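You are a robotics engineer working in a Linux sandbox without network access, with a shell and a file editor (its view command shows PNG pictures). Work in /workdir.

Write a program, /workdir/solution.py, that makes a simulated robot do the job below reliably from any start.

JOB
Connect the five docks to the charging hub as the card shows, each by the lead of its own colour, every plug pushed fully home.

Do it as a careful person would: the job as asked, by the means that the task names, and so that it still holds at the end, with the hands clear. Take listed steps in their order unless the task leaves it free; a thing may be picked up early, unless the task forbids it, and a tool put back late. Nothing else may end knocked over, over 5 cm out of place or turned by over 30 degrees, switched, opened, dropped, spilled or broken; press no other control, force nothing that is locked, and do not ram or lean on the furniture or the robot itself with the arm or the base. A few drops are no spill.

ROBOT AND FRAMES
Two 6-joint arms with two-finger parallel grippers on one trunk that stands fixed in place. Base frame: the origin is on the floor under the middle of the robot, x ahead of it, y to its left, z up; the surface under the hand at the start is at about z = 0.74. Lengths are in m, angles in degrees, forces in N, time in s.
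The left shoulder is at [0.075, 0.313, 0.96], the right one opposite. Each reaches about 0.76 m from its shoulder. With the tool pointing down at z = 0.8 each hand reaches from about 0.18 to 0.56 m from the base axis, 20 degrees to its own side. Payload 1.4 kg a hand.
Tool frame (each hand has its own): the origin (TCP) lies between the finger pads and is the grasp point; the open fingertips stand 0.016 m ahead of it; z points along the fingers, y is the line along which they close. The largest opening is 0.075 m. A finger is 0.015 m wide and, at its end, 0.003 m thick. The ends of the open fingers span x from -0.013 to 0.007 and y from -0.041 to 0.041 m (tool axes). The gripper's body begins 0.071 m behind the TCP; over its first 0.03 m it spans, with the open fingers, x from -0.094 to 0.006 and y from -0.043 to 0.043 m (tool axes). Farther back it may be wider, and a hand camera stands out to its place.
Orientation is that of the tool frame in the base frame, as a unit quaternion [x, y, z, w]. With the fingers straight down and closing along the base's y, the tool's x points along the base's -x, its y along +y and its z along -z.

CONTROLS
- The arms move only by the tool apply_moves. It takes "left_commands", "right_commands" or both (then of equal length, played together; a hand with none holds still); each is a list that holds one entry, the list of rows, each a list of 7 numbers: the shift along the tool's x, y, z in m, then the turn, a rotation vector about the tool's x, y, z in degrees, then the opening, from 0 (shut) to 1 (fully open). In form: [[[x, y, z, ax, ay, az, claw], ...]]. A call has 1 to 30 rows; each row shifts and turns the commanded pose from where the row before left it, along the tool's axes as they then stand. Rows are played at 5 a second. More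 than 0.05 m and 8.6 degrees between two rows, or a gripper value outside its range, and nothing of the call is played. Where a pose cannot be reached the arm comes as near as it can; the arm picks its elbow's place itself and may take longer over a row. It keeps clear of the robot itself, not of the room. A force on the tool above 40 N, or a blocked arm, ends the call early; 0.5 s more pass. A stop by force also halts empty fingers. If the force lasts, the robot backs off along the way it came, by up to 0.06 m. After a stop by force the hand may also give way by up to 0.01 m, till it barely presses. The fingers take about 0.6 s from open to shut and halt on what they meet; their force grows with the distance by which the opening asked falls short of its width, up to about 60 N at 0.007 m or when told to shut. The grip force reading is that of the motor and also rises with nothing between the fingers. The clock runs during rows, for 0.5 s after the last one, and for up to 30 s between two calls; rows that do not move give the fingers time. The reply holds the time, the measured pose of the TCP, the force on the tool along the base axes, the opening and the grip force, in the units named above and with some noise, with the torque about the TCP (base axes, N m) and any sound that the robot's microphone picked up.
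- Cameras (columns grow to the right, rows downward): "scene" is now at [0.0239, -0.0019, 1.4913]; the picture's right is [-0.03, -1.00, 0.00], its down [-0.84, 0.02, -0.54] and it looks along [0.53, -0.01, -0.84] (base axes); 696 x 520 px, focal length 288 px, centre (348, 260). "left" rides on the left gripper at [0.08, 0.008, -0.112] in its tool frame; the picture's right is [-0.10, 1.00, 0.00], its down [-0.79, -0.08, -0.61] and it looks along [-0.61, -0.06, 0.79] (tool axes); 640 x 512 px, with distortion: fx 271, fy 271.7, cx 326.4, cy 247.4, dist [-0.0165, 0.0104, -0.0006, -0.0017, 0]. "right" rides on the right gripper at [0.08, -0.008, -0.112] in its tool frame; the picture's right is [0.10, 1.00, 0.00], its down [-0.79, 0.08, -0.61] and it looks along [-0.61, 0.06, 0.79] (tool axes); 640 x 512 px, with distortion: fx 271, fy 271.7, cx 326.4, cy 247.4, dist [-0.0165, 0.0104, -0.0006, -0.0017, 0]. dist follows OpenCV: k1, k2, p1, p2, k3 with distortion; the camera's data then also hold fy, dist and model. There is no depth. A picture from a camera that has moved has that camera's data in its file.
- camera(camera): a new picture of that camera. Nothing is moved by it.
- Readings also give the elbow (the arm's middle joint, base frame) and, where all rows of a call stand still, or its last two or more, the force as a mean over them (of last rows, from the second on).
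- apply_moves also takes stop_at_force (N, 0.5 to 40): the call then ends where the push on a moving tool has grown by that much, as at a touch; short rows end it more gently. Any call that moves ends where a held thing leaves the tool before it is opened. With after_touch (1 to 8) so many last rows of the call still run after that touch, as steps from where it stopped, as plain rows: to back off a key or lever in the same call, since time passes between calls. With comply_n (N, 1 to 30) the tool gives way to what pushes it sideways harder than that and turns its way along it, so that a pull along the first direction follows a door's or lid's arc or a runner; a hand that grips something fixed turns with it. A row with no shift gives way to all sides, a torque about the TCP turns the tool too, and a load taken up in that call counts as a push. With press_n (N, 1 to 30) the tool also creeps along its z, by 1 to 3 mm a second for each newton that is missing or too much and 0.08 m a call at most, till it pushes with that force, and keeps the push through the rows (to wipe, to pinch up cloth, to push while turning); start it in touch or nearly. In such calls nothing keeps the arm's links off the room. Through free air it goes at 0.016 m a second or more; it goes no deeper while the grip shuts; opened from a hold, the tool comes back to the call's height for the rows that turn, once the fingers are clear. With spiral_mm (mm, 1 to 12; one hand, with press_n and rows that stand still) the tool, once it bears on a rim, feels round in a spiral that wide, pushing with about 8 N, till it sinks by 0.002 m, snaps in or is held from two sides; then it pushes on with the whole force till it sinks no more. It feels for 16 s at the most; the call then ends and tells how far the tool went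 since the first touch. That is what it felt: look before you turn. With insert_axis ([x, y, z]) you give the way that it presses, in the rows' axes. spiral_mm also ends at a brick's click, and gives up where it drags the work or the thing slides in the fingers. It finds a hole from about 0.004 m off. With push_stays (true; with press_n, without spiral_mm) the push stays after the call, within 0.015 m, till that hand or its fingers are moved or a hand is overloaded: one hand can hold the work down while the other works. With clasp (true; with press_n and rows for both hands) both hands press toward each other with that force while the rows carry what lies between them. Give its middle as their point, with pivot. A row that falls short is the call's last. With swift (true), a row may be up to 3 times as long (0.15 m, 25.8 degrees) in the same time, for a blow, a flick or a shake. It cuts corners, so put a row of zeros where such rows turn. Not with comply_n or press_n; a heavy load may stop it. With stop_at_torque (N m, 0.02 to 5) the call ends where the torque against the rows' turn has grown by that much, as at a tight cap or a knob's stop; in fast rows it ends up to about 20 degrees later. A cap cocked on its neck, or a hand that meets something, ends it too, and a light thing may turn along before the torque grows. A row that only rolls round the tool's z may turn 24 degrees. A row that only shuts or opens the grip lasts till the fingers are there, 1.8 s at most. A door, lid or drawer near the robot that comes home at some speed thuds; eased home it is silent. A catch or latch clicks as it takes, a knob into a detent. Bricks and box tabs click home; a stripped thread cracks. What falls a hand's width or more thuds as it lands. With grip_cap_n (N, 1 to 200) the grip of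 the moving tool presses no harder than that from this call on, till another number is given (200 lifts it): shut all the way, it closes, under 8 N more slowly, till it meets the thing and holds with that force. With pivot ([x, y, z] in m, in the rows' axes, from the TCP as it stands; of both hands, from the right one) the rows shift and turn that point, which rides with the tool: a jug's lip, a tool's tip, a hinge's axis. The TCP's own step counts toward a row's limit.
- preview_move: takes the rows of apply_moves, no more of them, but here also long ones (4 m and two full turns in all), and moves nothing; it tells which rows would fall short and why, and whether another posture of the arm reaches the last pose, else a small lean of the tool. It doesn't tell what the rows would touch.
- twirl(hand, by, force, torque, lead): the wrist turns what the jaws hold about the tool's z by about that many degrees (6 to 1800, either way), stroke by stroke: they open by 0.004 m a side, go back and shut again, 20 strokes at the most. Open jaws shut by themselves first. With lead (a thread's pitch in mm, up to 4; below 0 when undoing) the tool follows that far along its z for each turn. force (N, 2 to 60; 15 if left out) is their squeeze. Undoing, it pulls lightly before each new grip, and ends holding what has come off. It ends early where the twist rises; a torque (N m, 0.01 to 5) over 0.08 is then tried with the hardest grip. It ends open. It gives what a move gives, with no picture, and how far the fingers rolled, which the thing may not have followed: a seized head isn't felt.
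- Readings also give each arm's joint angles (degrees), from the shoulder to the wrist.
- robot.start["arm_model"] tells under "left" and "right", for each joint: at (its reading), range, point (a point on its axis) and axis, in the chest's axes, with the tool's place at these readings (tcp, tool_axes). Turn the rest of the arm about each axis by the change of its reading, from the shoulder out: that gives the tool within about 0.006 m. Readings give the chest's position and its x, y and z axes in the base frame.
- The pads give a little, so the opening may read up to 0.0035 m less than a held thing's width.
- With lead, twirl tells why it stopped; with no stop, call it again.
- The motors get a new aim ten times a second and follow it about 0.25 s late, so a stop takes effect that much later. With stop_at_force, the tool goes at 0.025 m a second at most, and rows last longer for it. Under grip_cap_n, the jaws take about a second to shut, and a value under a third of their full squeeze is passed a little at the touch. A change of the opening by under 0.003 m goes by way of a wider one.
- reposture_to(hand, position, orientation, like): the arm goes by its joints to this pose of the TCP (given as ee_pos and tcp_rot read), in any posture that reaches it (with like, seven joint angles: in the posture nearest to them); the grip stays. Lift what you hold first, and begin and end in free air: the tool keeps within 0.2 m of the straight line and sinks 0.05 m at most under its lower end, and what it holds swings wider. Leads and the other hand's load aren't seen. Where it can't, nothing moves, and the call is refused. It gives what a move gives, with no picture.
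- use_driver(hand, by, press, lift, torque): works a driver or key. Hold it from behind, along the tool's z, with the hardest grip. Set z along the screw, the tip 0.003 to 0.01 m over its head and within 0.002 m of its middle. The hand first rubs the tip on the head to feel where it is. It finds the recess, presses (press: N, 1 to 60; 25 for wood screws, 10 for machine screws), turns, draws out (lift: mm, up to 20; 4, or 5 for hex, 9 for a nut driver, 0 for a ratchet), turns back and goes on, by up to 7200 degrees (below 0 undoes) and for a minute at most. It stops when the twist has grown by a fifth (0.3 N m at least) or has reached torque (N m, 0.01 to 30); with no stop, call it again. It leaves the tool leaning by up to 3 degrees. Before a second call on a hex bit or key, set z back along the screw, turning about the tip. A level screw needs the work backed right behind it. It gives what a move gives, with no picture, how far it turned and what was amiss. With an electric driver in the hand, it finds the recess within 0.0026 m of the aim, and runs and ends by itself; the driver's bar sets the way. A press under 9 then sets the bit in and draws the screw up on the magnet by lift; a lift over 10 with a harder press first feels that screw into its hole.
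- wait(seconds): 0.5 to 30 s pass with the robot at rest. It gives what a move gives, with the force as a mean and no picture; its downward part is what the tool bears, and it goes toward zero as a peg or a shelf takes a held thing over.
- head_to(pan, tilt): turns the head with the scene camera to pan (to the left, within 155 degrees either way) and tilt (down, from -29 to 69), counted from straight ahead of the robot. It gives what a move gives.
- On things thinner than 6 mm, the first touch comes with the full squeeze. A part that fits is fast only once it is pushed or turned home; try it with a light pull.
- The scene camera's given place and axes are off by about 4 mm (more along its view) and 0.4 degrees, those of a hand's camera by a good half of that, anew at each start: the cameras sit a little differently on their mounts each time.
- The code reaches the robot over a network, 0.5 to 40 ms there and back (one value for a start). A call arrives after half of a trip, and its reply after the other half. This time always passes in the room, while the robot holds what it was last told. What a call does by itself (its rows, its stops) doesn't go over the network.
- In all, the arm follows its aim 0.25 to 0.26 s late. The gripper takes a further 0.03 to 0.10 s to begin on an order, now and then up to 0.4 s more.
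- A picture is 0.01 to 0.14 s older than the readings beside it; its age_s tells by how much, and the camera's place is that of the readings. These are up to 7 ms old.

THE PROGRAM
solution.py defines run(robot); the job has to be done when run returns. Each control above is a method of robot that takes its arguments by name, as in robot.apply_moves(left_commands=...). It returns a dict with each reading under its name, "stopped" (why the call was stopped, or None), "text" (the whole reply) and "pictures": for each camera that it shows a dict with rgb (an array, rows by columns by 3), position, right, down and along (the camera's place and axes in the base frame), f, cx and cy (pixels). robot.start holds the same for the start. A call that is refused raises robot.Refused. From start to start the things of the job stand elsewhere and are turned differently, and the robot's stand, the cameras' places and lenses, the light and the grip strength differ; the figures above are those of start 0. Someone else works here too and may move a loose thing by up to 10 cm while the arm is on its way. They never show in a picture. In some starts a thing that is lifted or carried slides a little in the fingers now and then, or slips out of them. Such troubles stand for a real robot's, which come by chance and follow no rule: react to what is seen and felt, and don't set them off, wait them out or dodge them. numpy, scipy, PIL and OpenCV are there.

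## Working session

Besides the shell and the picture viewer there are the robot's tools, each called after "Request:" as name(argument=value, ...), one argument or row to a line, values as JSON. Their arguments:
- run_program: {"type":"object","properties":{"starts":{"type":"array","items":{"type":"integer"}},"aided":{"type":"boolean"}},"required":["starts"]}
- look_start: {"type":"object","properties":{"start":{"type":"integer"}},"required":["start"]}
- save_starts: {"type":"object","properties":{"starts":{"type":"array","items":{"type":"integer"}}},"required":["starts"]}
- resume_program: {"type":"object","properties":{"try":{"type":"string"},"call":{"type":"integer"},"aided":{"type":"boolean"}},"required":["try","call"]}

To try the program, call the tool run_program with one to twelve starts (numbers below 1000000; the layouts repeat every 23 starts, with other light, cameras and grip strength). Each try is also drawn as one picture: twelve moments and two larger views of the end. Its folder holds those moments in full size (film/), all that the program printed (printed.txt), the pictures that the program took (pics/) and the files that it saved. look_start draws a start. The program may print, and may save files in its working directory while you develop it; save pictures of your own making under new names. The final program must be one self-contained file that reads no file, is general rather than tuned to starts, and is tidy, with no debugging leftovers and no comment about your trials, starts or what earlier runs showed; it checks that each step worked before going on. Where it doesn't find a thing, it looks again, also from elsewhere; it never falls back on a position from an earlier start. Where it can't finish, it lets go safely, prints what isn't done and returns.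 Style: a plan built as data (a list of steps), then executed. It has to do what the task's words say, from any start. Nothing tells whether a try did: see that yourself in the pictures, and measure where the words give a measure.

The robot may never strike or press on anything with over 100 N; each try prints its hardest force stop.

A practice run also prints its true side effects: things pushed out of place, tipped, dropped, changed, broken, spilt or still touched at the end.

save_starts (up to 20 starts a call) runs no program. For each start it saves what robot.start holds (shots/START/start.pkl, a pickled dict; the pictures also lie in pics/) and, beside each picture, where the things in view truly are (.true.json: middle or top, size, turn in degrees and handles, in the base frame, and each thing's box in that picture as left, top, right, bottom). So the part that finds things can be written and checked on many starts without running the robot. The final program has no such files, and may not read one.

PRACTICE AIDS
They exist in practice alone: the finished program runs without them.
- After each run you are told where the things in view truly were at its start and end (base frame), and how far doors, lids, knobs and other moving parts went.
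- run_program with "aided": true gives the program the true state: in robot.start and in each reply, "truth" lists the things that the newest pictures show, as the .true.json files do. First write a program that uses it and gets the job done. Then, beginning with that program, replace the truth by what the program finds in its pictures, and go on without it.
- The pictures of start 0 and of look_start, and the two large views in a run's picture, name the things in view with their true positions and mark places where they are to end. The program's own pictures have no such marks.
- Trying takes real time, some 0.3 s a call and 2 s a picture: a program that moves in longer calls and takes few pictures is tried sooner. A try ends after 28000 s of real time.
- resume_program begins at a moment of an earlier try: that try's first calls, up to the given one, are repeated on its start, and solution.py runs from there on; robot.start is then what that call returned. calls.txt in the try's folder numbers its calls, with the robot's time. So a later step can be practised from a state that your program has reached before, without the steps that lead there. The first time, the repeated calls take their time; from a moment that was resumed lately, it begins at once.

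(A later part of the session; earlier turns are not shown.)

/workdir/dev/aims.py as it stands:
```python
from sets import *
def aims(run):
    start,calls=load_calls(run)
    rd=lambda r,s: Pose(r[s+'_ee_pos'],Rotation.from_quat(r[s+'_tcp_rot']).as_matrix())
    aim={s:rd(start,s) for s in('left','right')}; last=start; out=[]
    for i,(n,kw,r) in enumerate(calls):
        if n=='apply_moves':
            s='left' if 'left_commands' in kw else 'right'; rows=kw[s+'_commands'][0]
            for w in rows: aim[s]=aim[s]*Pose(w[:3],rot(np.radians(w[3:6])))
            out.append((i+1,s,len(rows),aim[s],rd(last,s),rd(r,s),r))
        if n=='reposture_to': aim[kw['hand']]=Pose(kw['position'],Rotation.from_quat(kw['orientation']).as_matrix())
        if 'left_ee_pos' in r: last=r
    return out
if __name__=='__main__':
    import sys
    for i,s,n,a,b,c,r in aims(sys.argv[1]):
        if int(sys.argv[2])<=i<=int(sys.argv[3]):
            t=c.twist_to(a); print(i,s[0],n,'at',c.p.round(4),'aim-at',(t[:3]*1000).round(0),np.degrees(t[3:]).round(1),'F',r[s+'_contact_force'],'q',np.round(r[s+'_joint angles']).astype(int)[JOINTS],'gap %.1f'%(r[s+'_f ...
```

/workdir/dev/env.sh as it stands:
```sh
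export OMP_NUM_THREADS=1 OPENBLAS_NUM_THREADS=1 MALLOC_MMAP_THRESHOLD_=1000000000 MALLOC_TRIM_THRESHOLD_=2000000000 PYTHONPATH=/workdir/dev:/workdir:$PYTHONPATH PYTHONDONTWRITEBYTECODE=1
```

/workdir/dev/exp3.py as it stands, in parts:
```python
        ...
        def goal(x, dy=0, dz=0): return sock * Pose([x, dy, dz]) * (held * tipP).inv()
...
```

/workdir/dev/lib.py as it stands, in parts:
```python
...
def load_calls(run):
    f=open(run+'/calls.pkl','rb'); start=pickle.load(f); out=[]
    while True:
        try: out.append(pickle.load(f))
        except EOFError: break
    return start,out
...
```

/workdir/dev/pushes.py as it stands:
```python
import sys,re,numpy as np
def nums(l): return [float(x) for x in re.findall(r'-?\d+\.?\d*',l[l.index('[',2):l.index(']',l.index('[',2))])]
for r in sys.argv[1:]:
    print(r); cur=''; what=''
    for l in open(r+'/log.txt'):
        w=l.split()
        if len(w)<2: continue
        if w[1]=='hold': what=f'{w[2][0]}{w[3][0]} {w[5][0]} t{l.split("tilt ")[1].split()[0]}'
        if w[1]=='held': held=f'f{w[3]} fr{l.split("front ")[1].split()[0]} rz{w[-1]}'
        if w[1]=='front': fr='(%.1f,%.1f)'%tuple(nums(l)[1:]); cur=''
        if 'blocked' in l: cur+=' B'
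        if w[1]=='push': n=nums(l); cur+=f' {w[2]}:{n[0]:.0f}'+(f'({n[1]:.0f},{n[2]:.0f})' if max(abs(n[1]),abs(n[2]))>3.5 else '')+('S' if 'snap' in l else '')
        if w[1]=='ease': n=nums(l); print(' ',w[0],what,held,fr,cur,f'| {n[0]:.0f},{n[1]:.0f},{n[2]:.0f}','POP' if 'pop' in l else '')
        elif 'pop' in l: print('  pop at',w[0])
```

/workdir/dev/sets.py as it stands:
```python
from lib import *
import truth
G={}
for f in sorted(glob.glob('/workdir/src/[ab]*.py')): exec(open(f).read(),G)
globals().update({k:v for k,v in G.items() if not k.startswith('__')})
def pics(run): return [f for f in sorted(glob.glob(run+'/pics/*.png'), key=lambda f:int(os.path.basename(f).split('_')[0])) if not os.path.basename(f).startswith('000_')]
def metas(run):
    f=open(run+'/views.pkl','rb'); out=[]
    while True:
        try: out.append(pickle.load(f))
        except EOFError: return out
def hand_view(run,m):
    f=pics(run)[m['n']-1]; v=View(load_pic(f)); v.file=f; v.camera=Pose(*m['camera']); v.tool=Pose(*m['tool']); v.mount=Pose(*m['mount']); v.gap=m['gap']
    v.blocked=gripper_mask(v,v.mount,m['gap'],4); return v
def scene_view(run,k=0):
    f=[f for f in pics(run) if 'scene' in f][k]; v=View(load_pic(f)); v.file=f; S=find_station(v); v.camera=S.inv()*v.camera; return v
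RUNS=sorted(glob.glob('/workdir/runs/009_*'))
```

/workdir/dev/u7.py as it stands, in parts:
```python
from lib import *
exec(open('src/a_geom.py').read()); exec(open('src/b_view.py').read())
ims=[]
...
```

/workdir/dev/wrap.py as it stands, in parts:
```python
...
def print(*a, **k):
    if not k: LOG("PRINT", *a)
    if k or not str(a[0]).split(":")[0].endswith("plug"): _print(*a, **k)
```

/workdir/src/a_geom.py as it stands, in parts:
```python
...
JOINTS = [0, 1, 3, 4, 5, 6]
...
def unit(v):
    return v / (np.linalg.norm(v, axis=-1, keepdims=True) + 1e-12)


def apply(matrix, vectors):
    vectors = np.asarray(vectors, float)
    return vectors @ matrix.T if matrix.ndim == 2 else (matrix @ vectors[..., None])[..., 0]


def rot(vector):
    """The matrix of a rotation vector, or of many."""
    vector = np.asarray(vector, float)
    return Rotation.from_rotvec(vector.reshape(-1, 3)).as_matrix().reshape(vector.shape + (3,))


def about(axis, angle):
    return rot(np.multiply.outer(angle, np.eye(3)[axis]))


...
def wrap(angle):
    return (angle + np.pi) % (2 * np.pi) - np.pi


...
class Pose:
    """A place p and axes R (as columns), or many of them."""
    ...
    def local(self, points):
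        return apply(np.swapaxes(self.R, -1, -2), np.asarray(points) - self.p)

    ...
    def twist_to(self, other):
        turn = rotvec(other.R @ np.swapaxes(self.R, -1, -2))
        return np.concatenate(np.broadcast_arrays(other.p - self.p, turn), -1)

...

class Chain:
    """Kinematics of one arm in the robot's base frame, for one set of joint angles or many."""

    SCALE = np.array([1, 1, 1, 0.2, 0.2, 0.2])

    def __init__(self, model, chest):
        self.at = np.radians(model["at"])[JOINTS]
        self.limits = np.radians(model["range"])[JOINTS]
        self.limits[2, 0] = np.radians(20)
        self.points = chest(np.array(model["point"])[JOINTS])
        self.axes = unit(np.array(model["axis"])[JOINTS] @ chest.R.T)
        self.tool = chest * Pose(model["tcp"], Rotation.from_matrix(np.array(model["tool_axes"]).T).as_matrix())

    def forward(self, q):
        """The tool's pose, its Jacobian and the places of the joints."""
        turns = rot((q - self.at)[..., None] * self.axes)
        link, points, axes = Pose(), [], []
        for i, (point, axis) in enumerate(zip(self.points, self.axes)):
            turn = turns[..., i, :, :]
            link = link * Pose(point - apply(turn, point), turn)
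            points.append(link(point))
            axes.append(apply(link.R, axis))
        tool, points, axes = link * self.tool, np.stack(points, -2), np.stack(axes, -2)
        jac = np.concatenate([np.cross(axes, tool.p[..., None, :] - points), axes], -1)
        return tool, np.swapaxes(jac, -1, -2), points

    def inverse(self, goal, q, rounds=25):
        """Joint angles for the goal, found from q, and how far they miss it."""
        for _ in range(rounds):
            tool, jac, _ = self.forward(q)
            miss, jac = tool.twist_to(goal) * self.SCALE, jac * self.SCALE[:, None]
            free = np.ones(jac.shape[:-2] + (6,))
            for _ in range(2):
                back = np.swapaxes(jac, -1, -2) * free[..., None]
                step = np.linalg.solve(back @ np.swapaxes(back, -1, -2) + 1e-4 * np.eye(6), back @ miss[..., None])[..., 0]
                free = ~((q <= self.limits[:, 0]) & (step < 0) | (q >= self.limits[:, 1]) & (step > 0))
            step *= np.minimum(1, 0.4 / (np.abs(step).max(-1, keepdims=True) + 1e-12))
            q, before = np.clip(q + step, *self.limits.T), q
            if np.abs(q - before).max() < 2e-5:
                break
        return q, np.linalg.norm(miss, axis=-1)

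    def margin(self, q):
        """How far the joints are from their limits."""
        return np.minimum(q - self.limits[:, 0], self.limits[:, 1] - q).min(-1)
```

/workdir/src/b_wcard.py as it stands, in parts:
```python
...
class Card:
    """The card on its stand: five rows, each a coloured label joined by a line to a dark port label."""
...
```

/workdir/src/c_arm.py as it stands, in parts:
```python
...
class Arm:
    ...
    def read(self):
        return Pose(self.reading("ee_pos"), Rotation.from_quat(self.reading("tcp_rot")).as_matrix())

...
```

```bash
cd /workdir; . dev/env.sh; python - <<'EOF'
from aims import *
st,calls=load_calls('runs/010_start104')
k=0
for i,(n,kw,r) in enumerate(calls):
    if n=='reposture_to':
        s=kw['hand']; print(i+1,s,'dt %.1f'%(r['clock']-calls[i-1][2]['clock']),(np.array(r[s+'_ee_pos'])-kw['position'])*1000, calls[i-1][2][s+'_contact_force'], r[s+'_contact_force'])
        if k==0: print(calls[i-1][2]['text']); print(r['text'])
        k+=1
EOF
grep -n "reposture" dev/exp*.py dev/base.py | head
```

```text
39 left dt 0.7 [-2.2 -0.7 -0.9] [-1.1, -0.9, -1.0] [-1.7, -0.3, 1.1]
clock: 107.7
left_ee_pos: [0.4453, 0.0165, 0.7926]
left_tcp_rot: [0.0, 0.966, -0.005, 0.258]
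left_contact_force: [-1.1, -0.9, -1.0]
left_mean force: [-18.68, 1.94, 0.74]
left_wrist_torque: [0.0, 0.06, 0.01]
left_finger_gap: 0.013
left_grasp_force: 59.8
left_joint angles: [39.6, 41.8, 0.0, 93.2, 20.8, 108.0, 35.7]
left_elbow: [0.2092, 0.1764, 1.1562]
right_ee_pos: [0.2385, -0.4163, 0.999]
right_tcp_rot: [0.033, 0.999, 0.007, 0.003]
right_contact_force: [0.3, 0.5, 0.1]
right_mean force: [0.72, -0.37, 0.23]
right_wrist_torque: [0.01, -0.01, -0.03]
right_finger_gap: 0.075
right_grasp_force: 0.1
right_joint angles: [-28.7, -4.2, 0.0, 104.3, 80.0, 89.1, -25.0]
right_elbow: [0.0599, -0.301, 1.2205]
left joints allow a turn about the tool's z of: [160.0, -80.0]
chest position: [0.0001, -0.0001, 0.9598]
chest axes: [[1.0, 0.0, 0.0001], [0.0, 1.0, 0.0], [-0.0001, 0.0, 1.0]]
head pan, tilt: [-0.1, 58.0]
stops so far: 1
stopped in row 3 (left hand): the arm was blocked; the commanded pose is now the measured one
clock: 108.4
left_ee_pos: [0.4431, 0.0158, 0.7917]
left_tcp_rot: [0.002, 0.967, -0.006, 0.255]
left_contact_force: [-1.7, -0.3, 1.1]
left_wrist_torque: [-0.01, 0.01, -0.01]
left_finger_gap: 0.013
left_grasp_force: 60.1
left_joint angles: [39.7, 41.8, 0.0, 93.3, 21.0, 107.8, 35.7]
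left_elbow: [0.2092, 0.1764, 1.1562]
right_ee_pos: [0.2385, -0.4162, 0.999]
right_tcp_rot: [0.033, 0.999, 0.007, 0.003]
right_contact_force: [-0.4, -0.5, 0.4]
right_wrist_torque: [0.03, 0.01, 0.02]
right_finger_gap: 0.075
right_grasp_force: 0.1
right_joint angles: [-28.7, -4.2, 0.0, 104.3, 80.0, 89.1, -25.0]
right_elbow: [0.0599, -0.301, 1.2205]
chest position: [-0.0, -0.0001, 0.9598]
chest axes: [[1.0, 0.0, 0.0], [0.0, 1.0, 0.0], [0.0, 0.0, 1.0]]
head pan, tilt: [-0.1, 58.0]
stops so far: 1
41 left dt 0.7 [-0.9 -0.5 -0.3] [-1.0, -0.5, 0.6] [-1.4, -0.4, 0.6]
77 right dt 0.7 [-0.8 -0.7 -0.2] [-1.6, 0.1, 2.8] [-1.5, 0.2, 2.0]
129 right dt 0.7 [-0.8  0.5 -0.6] [-2.1, -0.1, 2.8] [-2.3, 0.0, 1.2]
131 right dt 0.7 [-1.4  0.6 -0.8] [-2.5, 0.6, 1.6] [-2.0, -1.4, 1.4]
133 right dt 0.8 [-2.2  0.4 -1.4] [-2.6, 0.2, 1.2] [-1.3, 0.0, 1.3]
148 right dt 0.7 [-1.7  0.4 -1.1] [-4.7, -0.1, 4.0] [-3.9, 0.0, 4.4]
266 left dt 0.7 [-1.8 -0.8 -0.5] [-0.1, -0.5, -0.1] [-1.6, -0.2, 0.1]
268 left dt 0.7 [-1.1 -0.4 -0.2] [-0.1, -0.8, 0.0] [-1.9, 0.9, -1.5]
286 left dt 0.8 [-2.1 -1.2 -0.7] [-1.1, -1.3, 2.3] [0.6, -1.2, 0.7]
329 left dt 0.8 [-1.2 -0.3 -0.5] [-1.0, -1.1, -0.4] [-1.0, 0.1, -0.3]
331 left dt 0.8 [-1.4 -0.5 -0.9] [-0.8, 0.0, -2.5] [-1.1, 0.5, -0.6]
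333 left dt 0.8 [-2.1 -0.9 -1.1] [-2.7, -1.7, 1.7] [-0.5, 0.8, 1.8]
427 right dt 0.7 [-0.5  0.2 -0.2] [-0.6, 0.7, 2.8] [-2.1, 0.5, 1.8]
429 right dt 0.7 [-0.9  0.3 -0.2] [-1.8, 0.4, 3.5] [-1.5, 0.7, 1.3]
454 right dt 0.7 [-0.5  0.6 -0.2] [-1.1, 0.1, 2.5] [-1.1, -0.2, 0.6]
dev/exp3.py:92:                rig.call('reposture_to', hand=a.side, position=[float(x) for x in p.p], orientation=[float(x) for x in Rotation.from_matrix(p.R).as_quat()], like=a.reading('joint angles'))
dev/exp3.py:93:                a.aim = p; LOG('reposture', rig.state['clock'] - t0, (a.read().p - p.p) * 1000)
```

```bash
cd /workdir; grep -v " fix \|stops so far: [0-9]*'\]$" runs/010_start102/log.txt | awk -F'[][]' '$2>354' | cut -c1-170 | head -70
```

```text
[355]    !! apply_moves None ['stops so far: 12, the hardest at 40 N']
[356]    !! apply_moves None ['stops so far: 12, the hardest at 40 N']
[357] seen rh90(161,431,z5,a-98) rd86(240,419,z6,a-97)
[358]    !! apply_moves None ['stops so far: 12, the hardest at 40 N']
[359] hover drag rd65(152,429,z9,a-98) rh59(232,418,z3,a-102)
[360]    !! apply_moves None ['stops so far: 12, the hardest at 40 N']
[361] hover drag rd81(152,438,z7,a-99) rh77(233,425,z3,a-97)
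[361] hold red dock drag left cost 4.9 [0.1867 0.46   0.0156] tilt 42 heading -12 [array([0.1263, 0.4533, 0.0356]), array([-0.0548,  0.4517,  0.0196])]
[362]    !! apply_moves None ['stops so far: 12, the hardest at 40 N']
[362]    again [-5.7109  7.2317 -2.5728]
[363]    !! apply_moves None ['stops so far: 12, the hardest at 40 N']
[364]    !! apply_moves None ['stops so far: 12, the hardest at 40 N']
[364] took gap 0.0 [4.3515 6.6406 4.4322]
[364] PRINT red dock plug: the fingers missed the cable
[365]    !! apply_moves None ['stops so far: 12, the hardest at 40 N']
[366]    !! apply_moves None ['stops so far: 12, the hardest at 40 N']
[367]    !! apply_moves None ['stops so far: 12, the hardest at 40 N']
[368] seen rh94(160,431,z6,a-98) rd86(242,419,z6,a-97)
[369]    !! apply_moves None ['stops so far: 12, the hardest at 40 N']
[370] hover drag rd60(233,417,z4,a-95) rh54(154,429,z8,a-97)
[371]    !! apply_moves None ['stops so far: 12, the hardest at 40 N']
[372] hover drag rd79(235,421,z3,a-94) rh78(153,432,z8,a-96)
[373]    !! apply_moves None ['stops so far: 12, the hardest at 40 N']
[374] hover drag rd72(235,417,z2,a-96) rh70(152,427,z9,a-99)
[374] hold red dock drag left cost 4.9 [0.193  0.4451 0.0156] tilt 42 heading 18 [array([0.1089, 0.4567, 0.0356]), array([-0.1432,  0.4596,  0.0196])]
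[375]    !! apply_moves None ['stops so far: 12, the hardest at 40 N']
[375]    again [-8.3391  1.0752 -0.2589]
[376]    !! apply_moves None ['stops so far: 12, the hardest at 40 N']
[377]    !! apply_moves None ['stops so far: 12, the hardest at 40 N']
[377] took gap 0.0 [5.4007 2.8882 5.5557]
[377] PRINT red dock plug: the fingers missed the cable
[378]    !! apply_moves None ['stops so far: 12, the hardest at 40 N']
[379]    !! apply_moves None ['stops so far: 12, the hardest at 40 N']
[380]    !! apply_moves None ['stops so far: 12, the hardest at 40 N']
[381] seen rh93(161,431,z5,a-97) rd88(242,419,z6,a-98)
[382]    !! apply_moves None ['stops so far: 12, the hardest at 40 N']
[383] hover drag rd80(155,441,z7,a-95) rh66(234,427,z4,a-93)
[384]    !! apply_moves None ['stops so far: 12, the hardest at 40 N']
[385] hover drag rd80(155,441,z7,a-95) rh66(234,427,z4,a-93)
[385] hold red dock drag left cost 5.0 [0.1746 0.5821 0.0156] tilt 42 heading 38 [array([0.1095, 0.5677, 0.0356]), array([-0.0858,  0.5641,  0.0196])]
[386]    !! apply_moves None ['stops so far: 12, the hardest at 40 N']
[386]    again [-12.8311  -0.4321  -3.9353]
[387]    !! apply_moves None ['stops so far: 12, the hardest at 40 N']
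[387] PRINT red dock plug: the fingers landed on something
[388]    !! apply_moves None ['stops so far: 12, the hardest at 40 N']
[389]    !! apply_moves None ['stops so far: 12, the hardest at 40 N']
[390]    !! apply_moves None ['stops so far: 12, the hardest at 40 N']
[391] seen rh93(161,431,z6,a-97) rd89(241,419,z6,a-96)
[392]    !! apply_moves None ['stops so far: 12, the hardest at 40 N']
[393] hover drag rd76(157,441,z8,a-97) rh72(237,426,z3,a-93)
[394]    !! apply_moves None ['stops so far: 12, the hardest at 40 N']
[395] hover drag rd67(154,426,z8,a-96) rh56(232,418,z4,a-105)
[395] hold red dock drag left cost 5.0 [0.1627 0.5061 0.0156] tilt 42 heading 56 [array([0.102 , 0.5092, 0.0356]), array([-0.0803,  0.51  ,  0.0196])]
[396]    !! apply_moves None ['stops so far: 12, the hardest at 40 N']
[396]    again [-7.8083 -2.6043 -2.7611]
[397]    !! apply_moves None ['stops so far: 12, the hardest at 40 N']
[397] PRINT red dock plug: the fingers landed on something
[398]    !! apply_moves None ['stops so far: 12, the hardest at 40 N']
[399]    !! apply_moves None ['stops so far: 12, the hardest at 40 N']
[400]    !! apply_moves None ['stops so far: 12, the hardest at 40 N']
[401] seen rh92(161,431,z6,a-97) rd78(242,419,z6,a-100)
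[402]    !! apply_moves None ['stops so far: 12, the hardest at 40 N']
[403] hover drag rh92(161,431,z6,a-97)
[404]    !! apply_moves None ['stops so far: 12, the hardest at 40 N']
[405] seen rh92(161,431,z5,a-98) rd81(242,419,z6,a-97)
[406]    !! apply_moves None ['stops so far: 12, the hardest at 40 N']
[407] hover drag rd71(148,443,z5,a-99)
[408]    !! apply_moves None ['stops so far: 12, the hardest at 40 N']
[409] hover drag rd71(235,417,z3,a-95) rh71(151,424,z9,a-98)
[410]    !! apply_moves None ['stops so far: 12, the hardest at 40 N']
```

```bash
cd /workdir; . dev/env.sh; python - <<'EOF'
from aims import *
for run in ('runs/010_start104',):
  st,calls=load_calls(run)
  for s in ('left','right'):
    m=st['arm_model'][s]
    print(m['at'],m['range'])
    ch=Chain(m,Pose(st['chest position'],np.array(st['chest axes']).T))
    t,j,p=ch.forward(np.radians([0,0,90,0,90,0])); print(p.round(4)); print(j[3:].T.round(4)); print(t.p,t.R.round(4))
    # residual of FK vs readings
    E=[]
    for n,kw,r in calls:
        if 'left_ee_pos' in r:
            t=ch.forward(np.radians(r[s+'_joint angles'])[JOINTS])[0]; E.append(t.twist_to(Pose(r[s+'_ee_pos'],Rotation.from_quat(r[s+'_tcp_rot']).as_matrix())))
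    E=np.array(E); print(E.mean(0)*1000,E.std(0)*1000)
EOF
cat dev/w1.py | head -40
```

```text
[32.59, 18.39, 0.0, 83.5, 77.78, 89.48, 32.26] [[-148.0, 173.0], [-88.0, 118.0], [0.0, 0.0], [2.0, 175.0], [-88.0, 88.0], [2.0, 178.0], [-118.0, 118.0]]
[[0.0601 0.2999 0.9189]
 [0.08   0.2998 0.9598]
 [0.0801 0.2998 1.2238]
 [0.3251 0.2998 1.2839]
 [0.3991 0.2999 1.3234]
 [0.4344 0.2998 1.2839]]
[[ 0.      0.     -1.    ]
 [ 0.0003  1.     -0.    ]
 [ 0.0003  1.     -0.    ]
 [ 0.0003  1.     -0.    ]
 [-0.      0.      1.    ]
 [-1.      0.0003 -0.0001]]
[0.5654 0.2998 1.2399] [[ 0.0001  0.0003  1.    ]
 [-0.0001  1.     -0.0003]
 [-1.     -0.0001  0.0001]]
[-0.1149  0.1764  0.1574 -0.2775  0.1973  0.346 ] [0.2311 0.2547 0.2524 1.0878 1.0111 0.8838]
[29.67, 13.21, 0.0, 83.36, 83.26, 90.21, 29.08] [[-148.0, 173.0], [-88.0, 118.0], [0.0, 0.0], [2.0, 175.0], [-88.0, 88.0], [2.0, 178.0], [-118.0, 118.0]]
[[ 0.0599 -0.3001  0.9189]
 [ 0.08   -0.3001  0.9598]
 [ 0.08   -0.3001  1.2238]
 [ 0.3249 -0.3002  1.2838]
 [ 0.3989 -0.3002  1.3234]
 [ 0.4342 -0.3002  1.2839]]
[[ 0.      0.      1.    ]
 [ 0.0002  1.     -0.    ]
 [ 0.0002  1.     -0.    ]
 [ 0.0002  1.     -0.    ]
 [ 0.0001 -0.     -1.    ]
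 [ 1.     -0.0002  0.0001]]
[ 0.5652 -0.3002  1.2399] [[ 0.0001  0.0002  1.    ]
 [ 0.0001  1.     -0.0002]
 [-1.      0.0001  0.0001]]
[-0.0099  0.1463  0.0817  0.0047  0.1839  0.3602] [0.2402 0.1994 0.2173 0.759  1.1943 1.0232]
from sets import *
exec(open('src/c_arm.py').read())
import fake
class F:
    start=pickle.load(open('shots/10/start.pkl','rb'))
rig=Rig(F); rig.calibration=Calibration(Pose([0.48,-0.07,0.74])); L=rig.arms['left']; R=rig.arms['right']
xs=np.arange(0.22,-0.21,-0.04); ys=np.arange(0.62,-0.15,-0.04)
rows=['']*len(xs); head=''
for h in (-180,-135,-90,-45,0,45,90,135):
    X,Y,T=combinations(xs,ys,np.radians([0,10,20,30,40]))
    g=Pose(vectors(X,Y,0.0185),hand_axes(np.radians(h)+0*T,T))
    seed=np.tile(NEUTRAL,(len(X),1)); 
    q,m=L.solve(g,seed); f,b=L.clearance(q,0.03)
    ok=((m<0.001)&(L.chain.margin(q)>0.05)&(f>0.002)&(b>0.008)).reshape(len(xs),len(ys),5)
    head+=f'{h:<21d}'
    for i in range(len(xs)): rows[i]+=''.join('#' if o[3] else '2' if o[2] else '4' if o[4] else 'o' if o.any() else '.' for o in ok[i])+' '
print('     ',head)
for x,r in zip(xs,rows): print('%5.2f'%x,r)
print(ys)
for ox in (0.48,0.53):
  rig.calibration=Calibration(Pose([ox,0,0.74]))
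  for t in (20,25,30,35,40):
    Y=np.arange(0.3,-0.25,-0.01); g=Pose(vectors(-0.02,Y,0.042),hand_axes(0*Y,np.radians(t)+0*Y)); q,m=L.solve(g,np.tile(NEUTRAL,(len(Y),1)))
    ok=(m<0.001)&(L.chain.margin(q)>0.05); print(ox,t,Y[ok].min().round(2),np.degrees(q[ok][-1]).round(0))
```

```bash
cd /workdir; . dev/env.sh; for n in 47 50 54 60 63 58; do grep -c . runs/009_start$n/log.txt >/dev/null; done; python dev/show.py 0.66 3 - 47:19 50:19 54:19 60:19 63:19 102:19
```

```text
(no output)
```

View /workdir/dev/v.png

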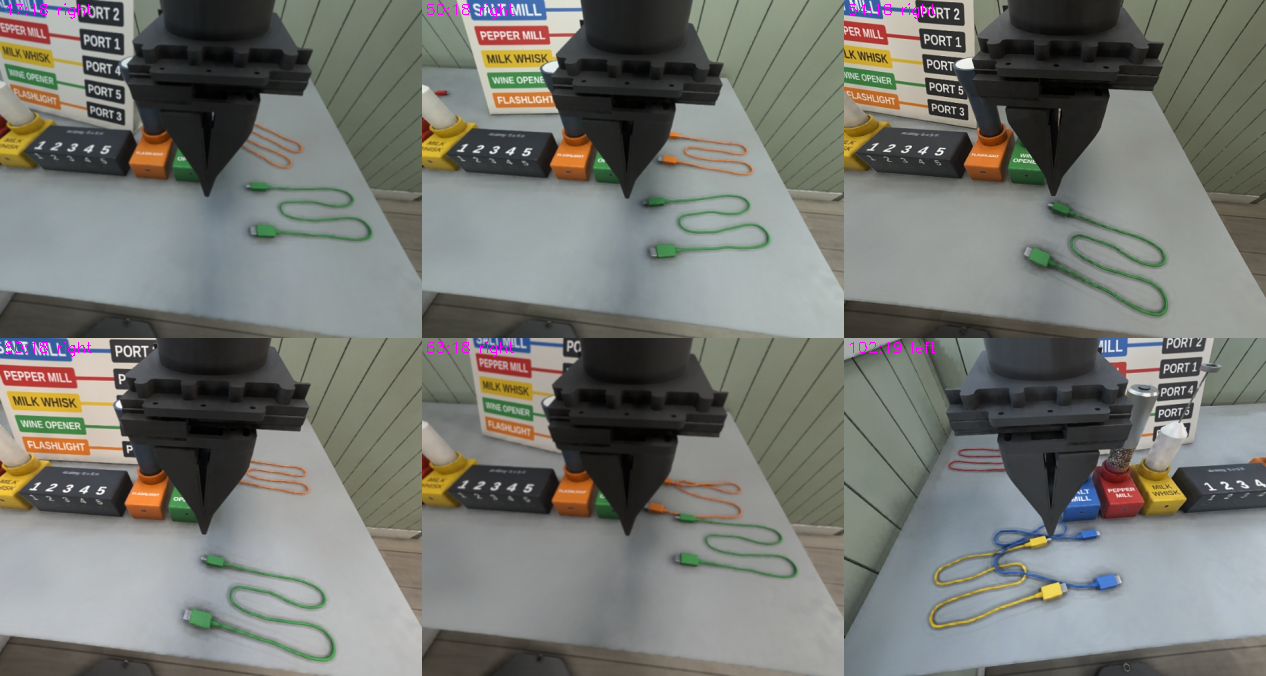

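```bash
cd /workdir; . dev/env.sh; ls runs/009_start47/pics/*.png | xargs -n1 basename | tr '\n' ' '; python dev/show.py 1.3 3 20,220,380,470 47:9 50:9 54:9 60:9 63:9 102:19
```

```text
000_left.png 000_right.png 000_scene.png 004_scene.png 006_left.png 007_left.png 010_left.png 012_left.png 017_right.png 018_right.png 021_right.png 023_right.png 
```

View /workdir/dev/v.png

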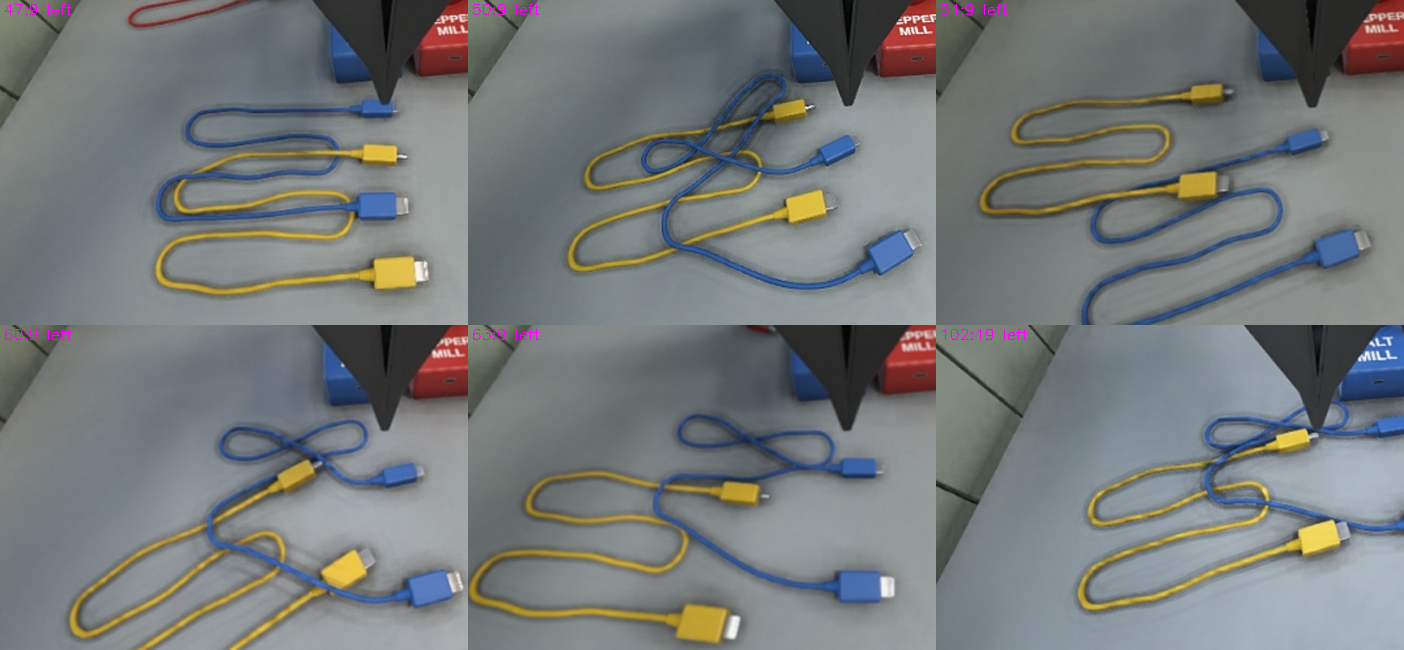

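```bash
cd /workdir; . dev/env.sh; cp -r src old/src_run010; python - <<'EOF'
s=open('src/a_geom.py').read()
i=s.index('class Chain:')
s=s[:i]+'''class Chain:
    """Kinematics of one arm in the robot's base frame: a yaw, three pitches, a swing and a roll.

    Works on one set of joint angles or on many."""

    SCALE = np.array([1, 1, 1, 0.2, 0.2, 0.2])
    SQUARE = np.radians([0, 0, 90, 0, 90, 0])

    def __init__(self, model, chest):
        self.limits = np.radians(model["range"])[JOINTS]
        self.limits[2, 0] = np.radians(20)
        self.at = np.radians(model["at"])[JOINTS]
        self.points = chest(np.array(model["point"])[JOINTS])
        self.axes = unit(np.array(model["axis"])[JOINTS] @ chest.R.T)
        self.tool = chest * Pose(model["tcp"], Rotation.from_matrix(np.array(model["tool_axes"]).T).as_matrix())
        # In the square posture all axes are those of the base, and the whole arm lies in one plane.
        tool, jac, self.points = self.forward(self.SQUARE)
        self.points[:, 1] = tool.p[1]
        self.at, self.axes, self.tool = self.SQUARE, np.round(jac[3:].T), Pose(tool.p, np.round(tool.R))
        self.wrist = np.r_[self.points[4, :2], self.points[5, 2]]

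    def forward(self, q):
        """The tool's pose, its Jacobian and the places of the joints."""
        turns = rot((q - self.at)[..., None] * self.axes)
        link, points, axes = Pose(), [], []
        for i, (point, axis) in enumerate(zip(self.points, self.axes)):
            turn = turns[..., i, :, :]
            link = link * Pose(point - apply(turn, point), turn)
            points.append(link(point))
            axes.append(apply(link.R, axis))
        tool, points, axes = link * self.tool, np.stack(points, -2), np.stack(axes, -2)
        jac = np.concatenate([np.cross(axes, tool.p[..., None, :] - points), axes], -1)
        return tool, np.swapaxes(jac, -1, -2), points

    def inverse(self, goal):
        """Joint angles for the goal, and how far they stay from their limits (below zero: out of reach)."""
        wrist = goal(self.tool.local(self.wrist)) - self.points[0]
        yaw = np.arctan2(wrist[..., 1], wrist[..., 0])
        turn = about(2, -yaw) @ goal.R @ self.tool.R.T
        pitch = np.arctan2(-turn[..., 2, 0], turn[..., 0, 0])
        swing, roll = np.arcsin(np.clip(turn[..., 1, 0], -1, 1)), np.arctan2(-turn[..., 1, 2], turn[..., 1, 1])
        # In the arm's plane, as complex numbers.
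        foot, upper, fore, hand = np.diff(np.vstack([self.points[:4], self.wrist]), axis=0) @ [1, 0, -1j]
        span = np.hypot(wrist[..., 0], wrist[..., 1]) - 1j * wrist[..., 2] - foot - hand * np.exp(1j * pitch)
        cosine = (abs(span) ** 2 - abs(upper) ** 2 - abs(fore) ** 2) / (2 * abs(upper * fore))
        elbow = np.arccos(np.clip(cosine, -1, 1)) - np.angle(fore / upper)
        shoulder = np.angle(span / (upper + fore * np.exp(1j * elbow)))
        turns = np.stack([yaw, shoulder, elbow, wrap(pitch - shoulder - elbow), swing, roll], -1)
        q = self.at + turns * self.axes.sum(1)
        return np.clip(q, *self.limits.T), np.minimum(q - self.limits[:, 0], self.limits[:, 1] - q).min(-1)
'''
open('src/a_geom.py','w').write(s)
EOF
python - <<'EOF'
from aims import *
import time
st,calls=load_calls('runs/010_start104')
for s in ('left','right'):
    ch=Chain(st['arm_model'][s],Pose(st['chest position'],np.array(st['chest axes']).T))
    E=[];F=[]
    for n,kw,r in calls:
        if 'left_ee_pos' in r:
            P=Pose(r[s+'_ee_pos'],Rotation.from_quat(r[s+'_tcp_rot']).as_matrix()); q,m=ch.inverse(P)
            E.append(np.degrees(q)-np.array(r[s+'_joint angles'])[JOINTS]); F.append(ch.forward(q)[0].twist_to(P))
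    print(np.mean(E,0),np.std(E,0),np.abs(F).max())
t=time.time(); v=scene_view('runs/010_start104'); print(time.time()-t); t=time.time(); c=Card(v); print(time.time()-t)
EOF
env -u MALLOC_MMAP_THRESHOLD_ -u MALLOC_TRIM_THRESHOLD_ python - <<'EOF'
from aims import *
import time
t=time.process_time(); v=scene_view('runs/010_start104'); print(time.process_time()-t); t=time.process_time(); c=Card(v); print(time.process_time()-t)
EOF
```

```text
[-0.047  -0.0256  0.0195  0.0207 -0.0186 -0.0392] [0.0427 0.0739 0.1239 0.0973 0.0594 0.0527] 7.724670198459922e-16
[ 0.032  -0.0183 -0.0017  0.0216  0.0055  0.0275] [0.0397 0.0452 0.0641 0.0703 0.0483 0.0545] 6.661338147750939e-16
0.7102115154266357
7.341835021972656
0.38882244
3.177203576
```

```bash
cd /workdir; . dev/env.sh; python dev/pushes.py runs/010_start99 | cut -c1-150
```

```text
runs/010_start99
  [39] yd l t30 f0.81 fr5.3 rz-4.6 (0.1,-0.2)  3:5 6:8 9:9 12:15S | 11,-1,-0 
  [258] gd r t30 f0.46 fr-0.9 rz-2.9 (0.4,-0.3)  3:6 6:11 9:13 B 12:11 B 15:12 B 18:14S | 14,0,-0 
  [284] gh r t20 f0.51 fr3.9 rz-6.9 (-0.1,-0.3)  3:1 6:4 9:7 12:12S | 8,-0,0 
  [369] bd l t30 f0.65 fr-0.7 rz-6.7 (-1.0,0.7)  3:0 6:1 9:2 12:3 15:4 B 18:-1 B 21:-2(-1,6) | -1,-3,-4 
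  [405] bd l t30 f0.73 fr7.0 rz-2.3 (3.9,-0.4)  3:3(-5,1) 6:5(-5,2) 9:6(-5,2) 12:7(-5,2) B 15:3(-6,1) B 18:3(-6,1) B 21:3(-5,4) | 3,-5,-2 
  [426] bd l t30 f0.73 fr5.3 rz-1.2 (3.5,0.8)  3:5(-4,1) 6:7(-4,1) 9:8(-4,1) 12:9(-4,1) B 15:4(-5,0) B 18:4(-4,0) B 21:4(-4,3) | 5,-4,-4 
  [447] bd l t30 f0.77 fr6.1 rz-1.7 (1.7,-1.4)  3:4 6:5 9:7 12:8 B 15:3(-4,-0) B 18:3 B 21:3 | 4,-0,1 
  [467] bd l t30 f0.76 fr6.7 rz-2.1 (2.1,0.1)  3:4 6:5 9:7 B 12:6 B 15:6 B 18:9S | 9,-1,-1 
  [496] bh l t25 f0.80 fr4.9 rz-1.6 (2.0,1.3)  3:5 6:9 9:11 B 12:8 B 15:12S | 10,-1,0 
  [603] rh l t25 f0.80 fr2.8 rz0.3 (1.1,-2.8)  3:5 6:8 9:10 12:12 B 15:11S | 11,0,1 
  [819] od r t30 f0.69 fr3.1 rz-1.7 (-1.5,-0.3)  3:5 6:6 9:7 12:8 B 15:10S | 9,1,-0 
  [846] oh r t25 f0.80 fr4.6 rz-0.1 (0.0,1.1)  3:5 6:8 9:11 B 12:9 B 15:12S | 11,2,0 
  pop at [868]
  [947] rd l t30 f0.69 fr6.5 rz-0.9 (0.6,1.0)  3:4 6:5 9:6 12:7 B 15:3 B 18:2 B 21:2 | 2,-1,-1 
  [967] rd l t30 f0.62 fr7.6 rz-1.6 (-1.1,3.9)  3:2 6:3 9:4 12:6 15:7 B 18:2(1,-4) B 21:1(2,4) | 2,1,-5 
  [985] rd l t30 f0.64 fr7.1 rz-1.4 (-0.1,0.1)  3:3 6:4 9:5 12:6 B 15:2 B 18:1 B 21:1 | 2,1,-1 
  [1003] rd l t30 f0.68 fr4.3 rz0.3 (0.3,-1.0)  3:5 6:7 9:8 12:9 15:9 B 18:4 B 21:4 | 5,-1,-2 
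  [1022] rd l t30 f0.71 fr4.5 rz0.3 (-0.2,-1.0)  3:6 6:7 9:8 12:9 B 15:4 B 18:5 B 21:5 | 4,-1,-3 
  [1042] rd l t30 f0.73 fr4.5 rz0.2 (0.9,0.5)  3:5 6:7 9:8 12:9 B 15:4 B 18:4 B 21:4(-0,5) | 4,0,1 
  [1072] rd l t40 f0.64 fr10.4 rz-5.9 (0.4,-0.7)  3:1 6:2 9:3 12:4 15:5 B 18:-0 B 21:-0(0,4) | -0,2,-1 
```

```bash
cd /workdir; . dev/env.sh; grep "held\|front\|fix" runs/010_start99/log.txt | awk -F'[][]' '$2>925 && $2<1045' | cut -c1-150; python dev/show.py 2.2 4 240,170,390,320 99:932 935 950 952 970 972 988 990 1006 1008 450 452
```

```text
[928] fix left 78 [-0.9  0.1 -0.8] [ 0.04 -0.03 -0.2 ] chi 1.1
[928] held fit 0.68 [ 1.9739 -0.1721 -3.1911] [-0.1405 -0.9866 -0.1775] front 6.3 rear z -0.9
[931] fix left 83 [-0.4 -0.5 -0.2] [ 0.01  0.04 -0.24] chi 0.7
[931] held fit 0.69 [-0.1117 -0.192   0.084 ] [ 0.0117 -0.5026 -0.2229] front 6.5 rear z -0.9
[933] fix left 82 [-0.7 -0.6  0.5] [ 0.09 -0.08 -0.25] chi 1.1
[933] front [ 0.1201  1.335  -2.1572]
[934] front [0.9967 0.6415 0.9794]
[950] fix left 79 [ 0.2  1.3 -0.8] [ 0.11  0.08 -0.07] chi 1.4
[950] held fit 0.62 [-1.2046  0.0101  0.5253] [ 0.2737  1.0322 -0.51  ] front 7.6 rear z -1.6
[952] fix left 83 [-0.6 -0.5  0.5] [ 0.1  -0.06 -0.11] chi 0.6
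[952] front [6.762  2.3688 1.8443]
[953] front [ 4.9754 -2.1575  3.2508]
[954] front [ 6.39   -1.0804  3.8606]
[970] fix left 81 [-0.1  1.2 -0.6] [0.14 0.05 0.13] chi 1.2
[970] held fit 0.64 [ 0.147  -0.0213 -0.5347] [0.1823 1.9969 0.0127] front 7.1 rear z -1.4
[972] fix left 86 [-0.8 -0.3  0.4] [ 0.09 -0.06 -0.21] chi 0.8
[972] front [ 3.1033 -0.0915  0.0986]
[988] fix left 86 [-0.1  0.9 -0.7] [0.15 0.03 0.02] chi 0.8
[988] held fit 0.68 [ 3.0132  0.0363 -1.3956] [-0.0935 -1.3201  0.3125] front 4.3 rear z 0.3
[990] fix left 89 [-0.6 -0.5  0.6] [ 0.07 -0.02 -0.25] chi 1.0
[990] front [0.129  3.2389 0.25  ]
[991] front [ 0.3363  0.3026 -1.0424]
[1006] fix left 85 [ 0.1  1.2 -0.5] [ 0.09  0.08 -0.03] chi 1.1
[1006] held fit 0.71 [-0.1074  0.0189  0.0743] [-0.0704 -0.0916  0.1545] front 4.5 rear z 0.3
[1008] fix left 81 [-0.4 -0.4  0.6] [ 0.07 -0.03 -0.25] chi 0.8
[1008] front [ 0.0856  1.4753 -1.5143]
[1009] front [ 0.4481 -0.1502 -1.0287]
[1025] fix left 85 [-0.4  1.1 -0.5] [ 0.13  0.05 -0.12] chi 1.1
[1025] held fit 0.73 [ 0.037  -0.0356  0.1369] [-0.0369 -0.1602 -0.0875] front 4.5 rear z 0.2
[1027] fix left 85 [-0.5 -0.4  0.4] [ 0.05 -0.06 -0.21] chi 0.7
[1027] front [ 0.8121  1.0605 -0.9063]
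[1028] front [-0.6063  1.1218 -1.1885]
[1029] front [0.3065 0.9445 0.4902]
```

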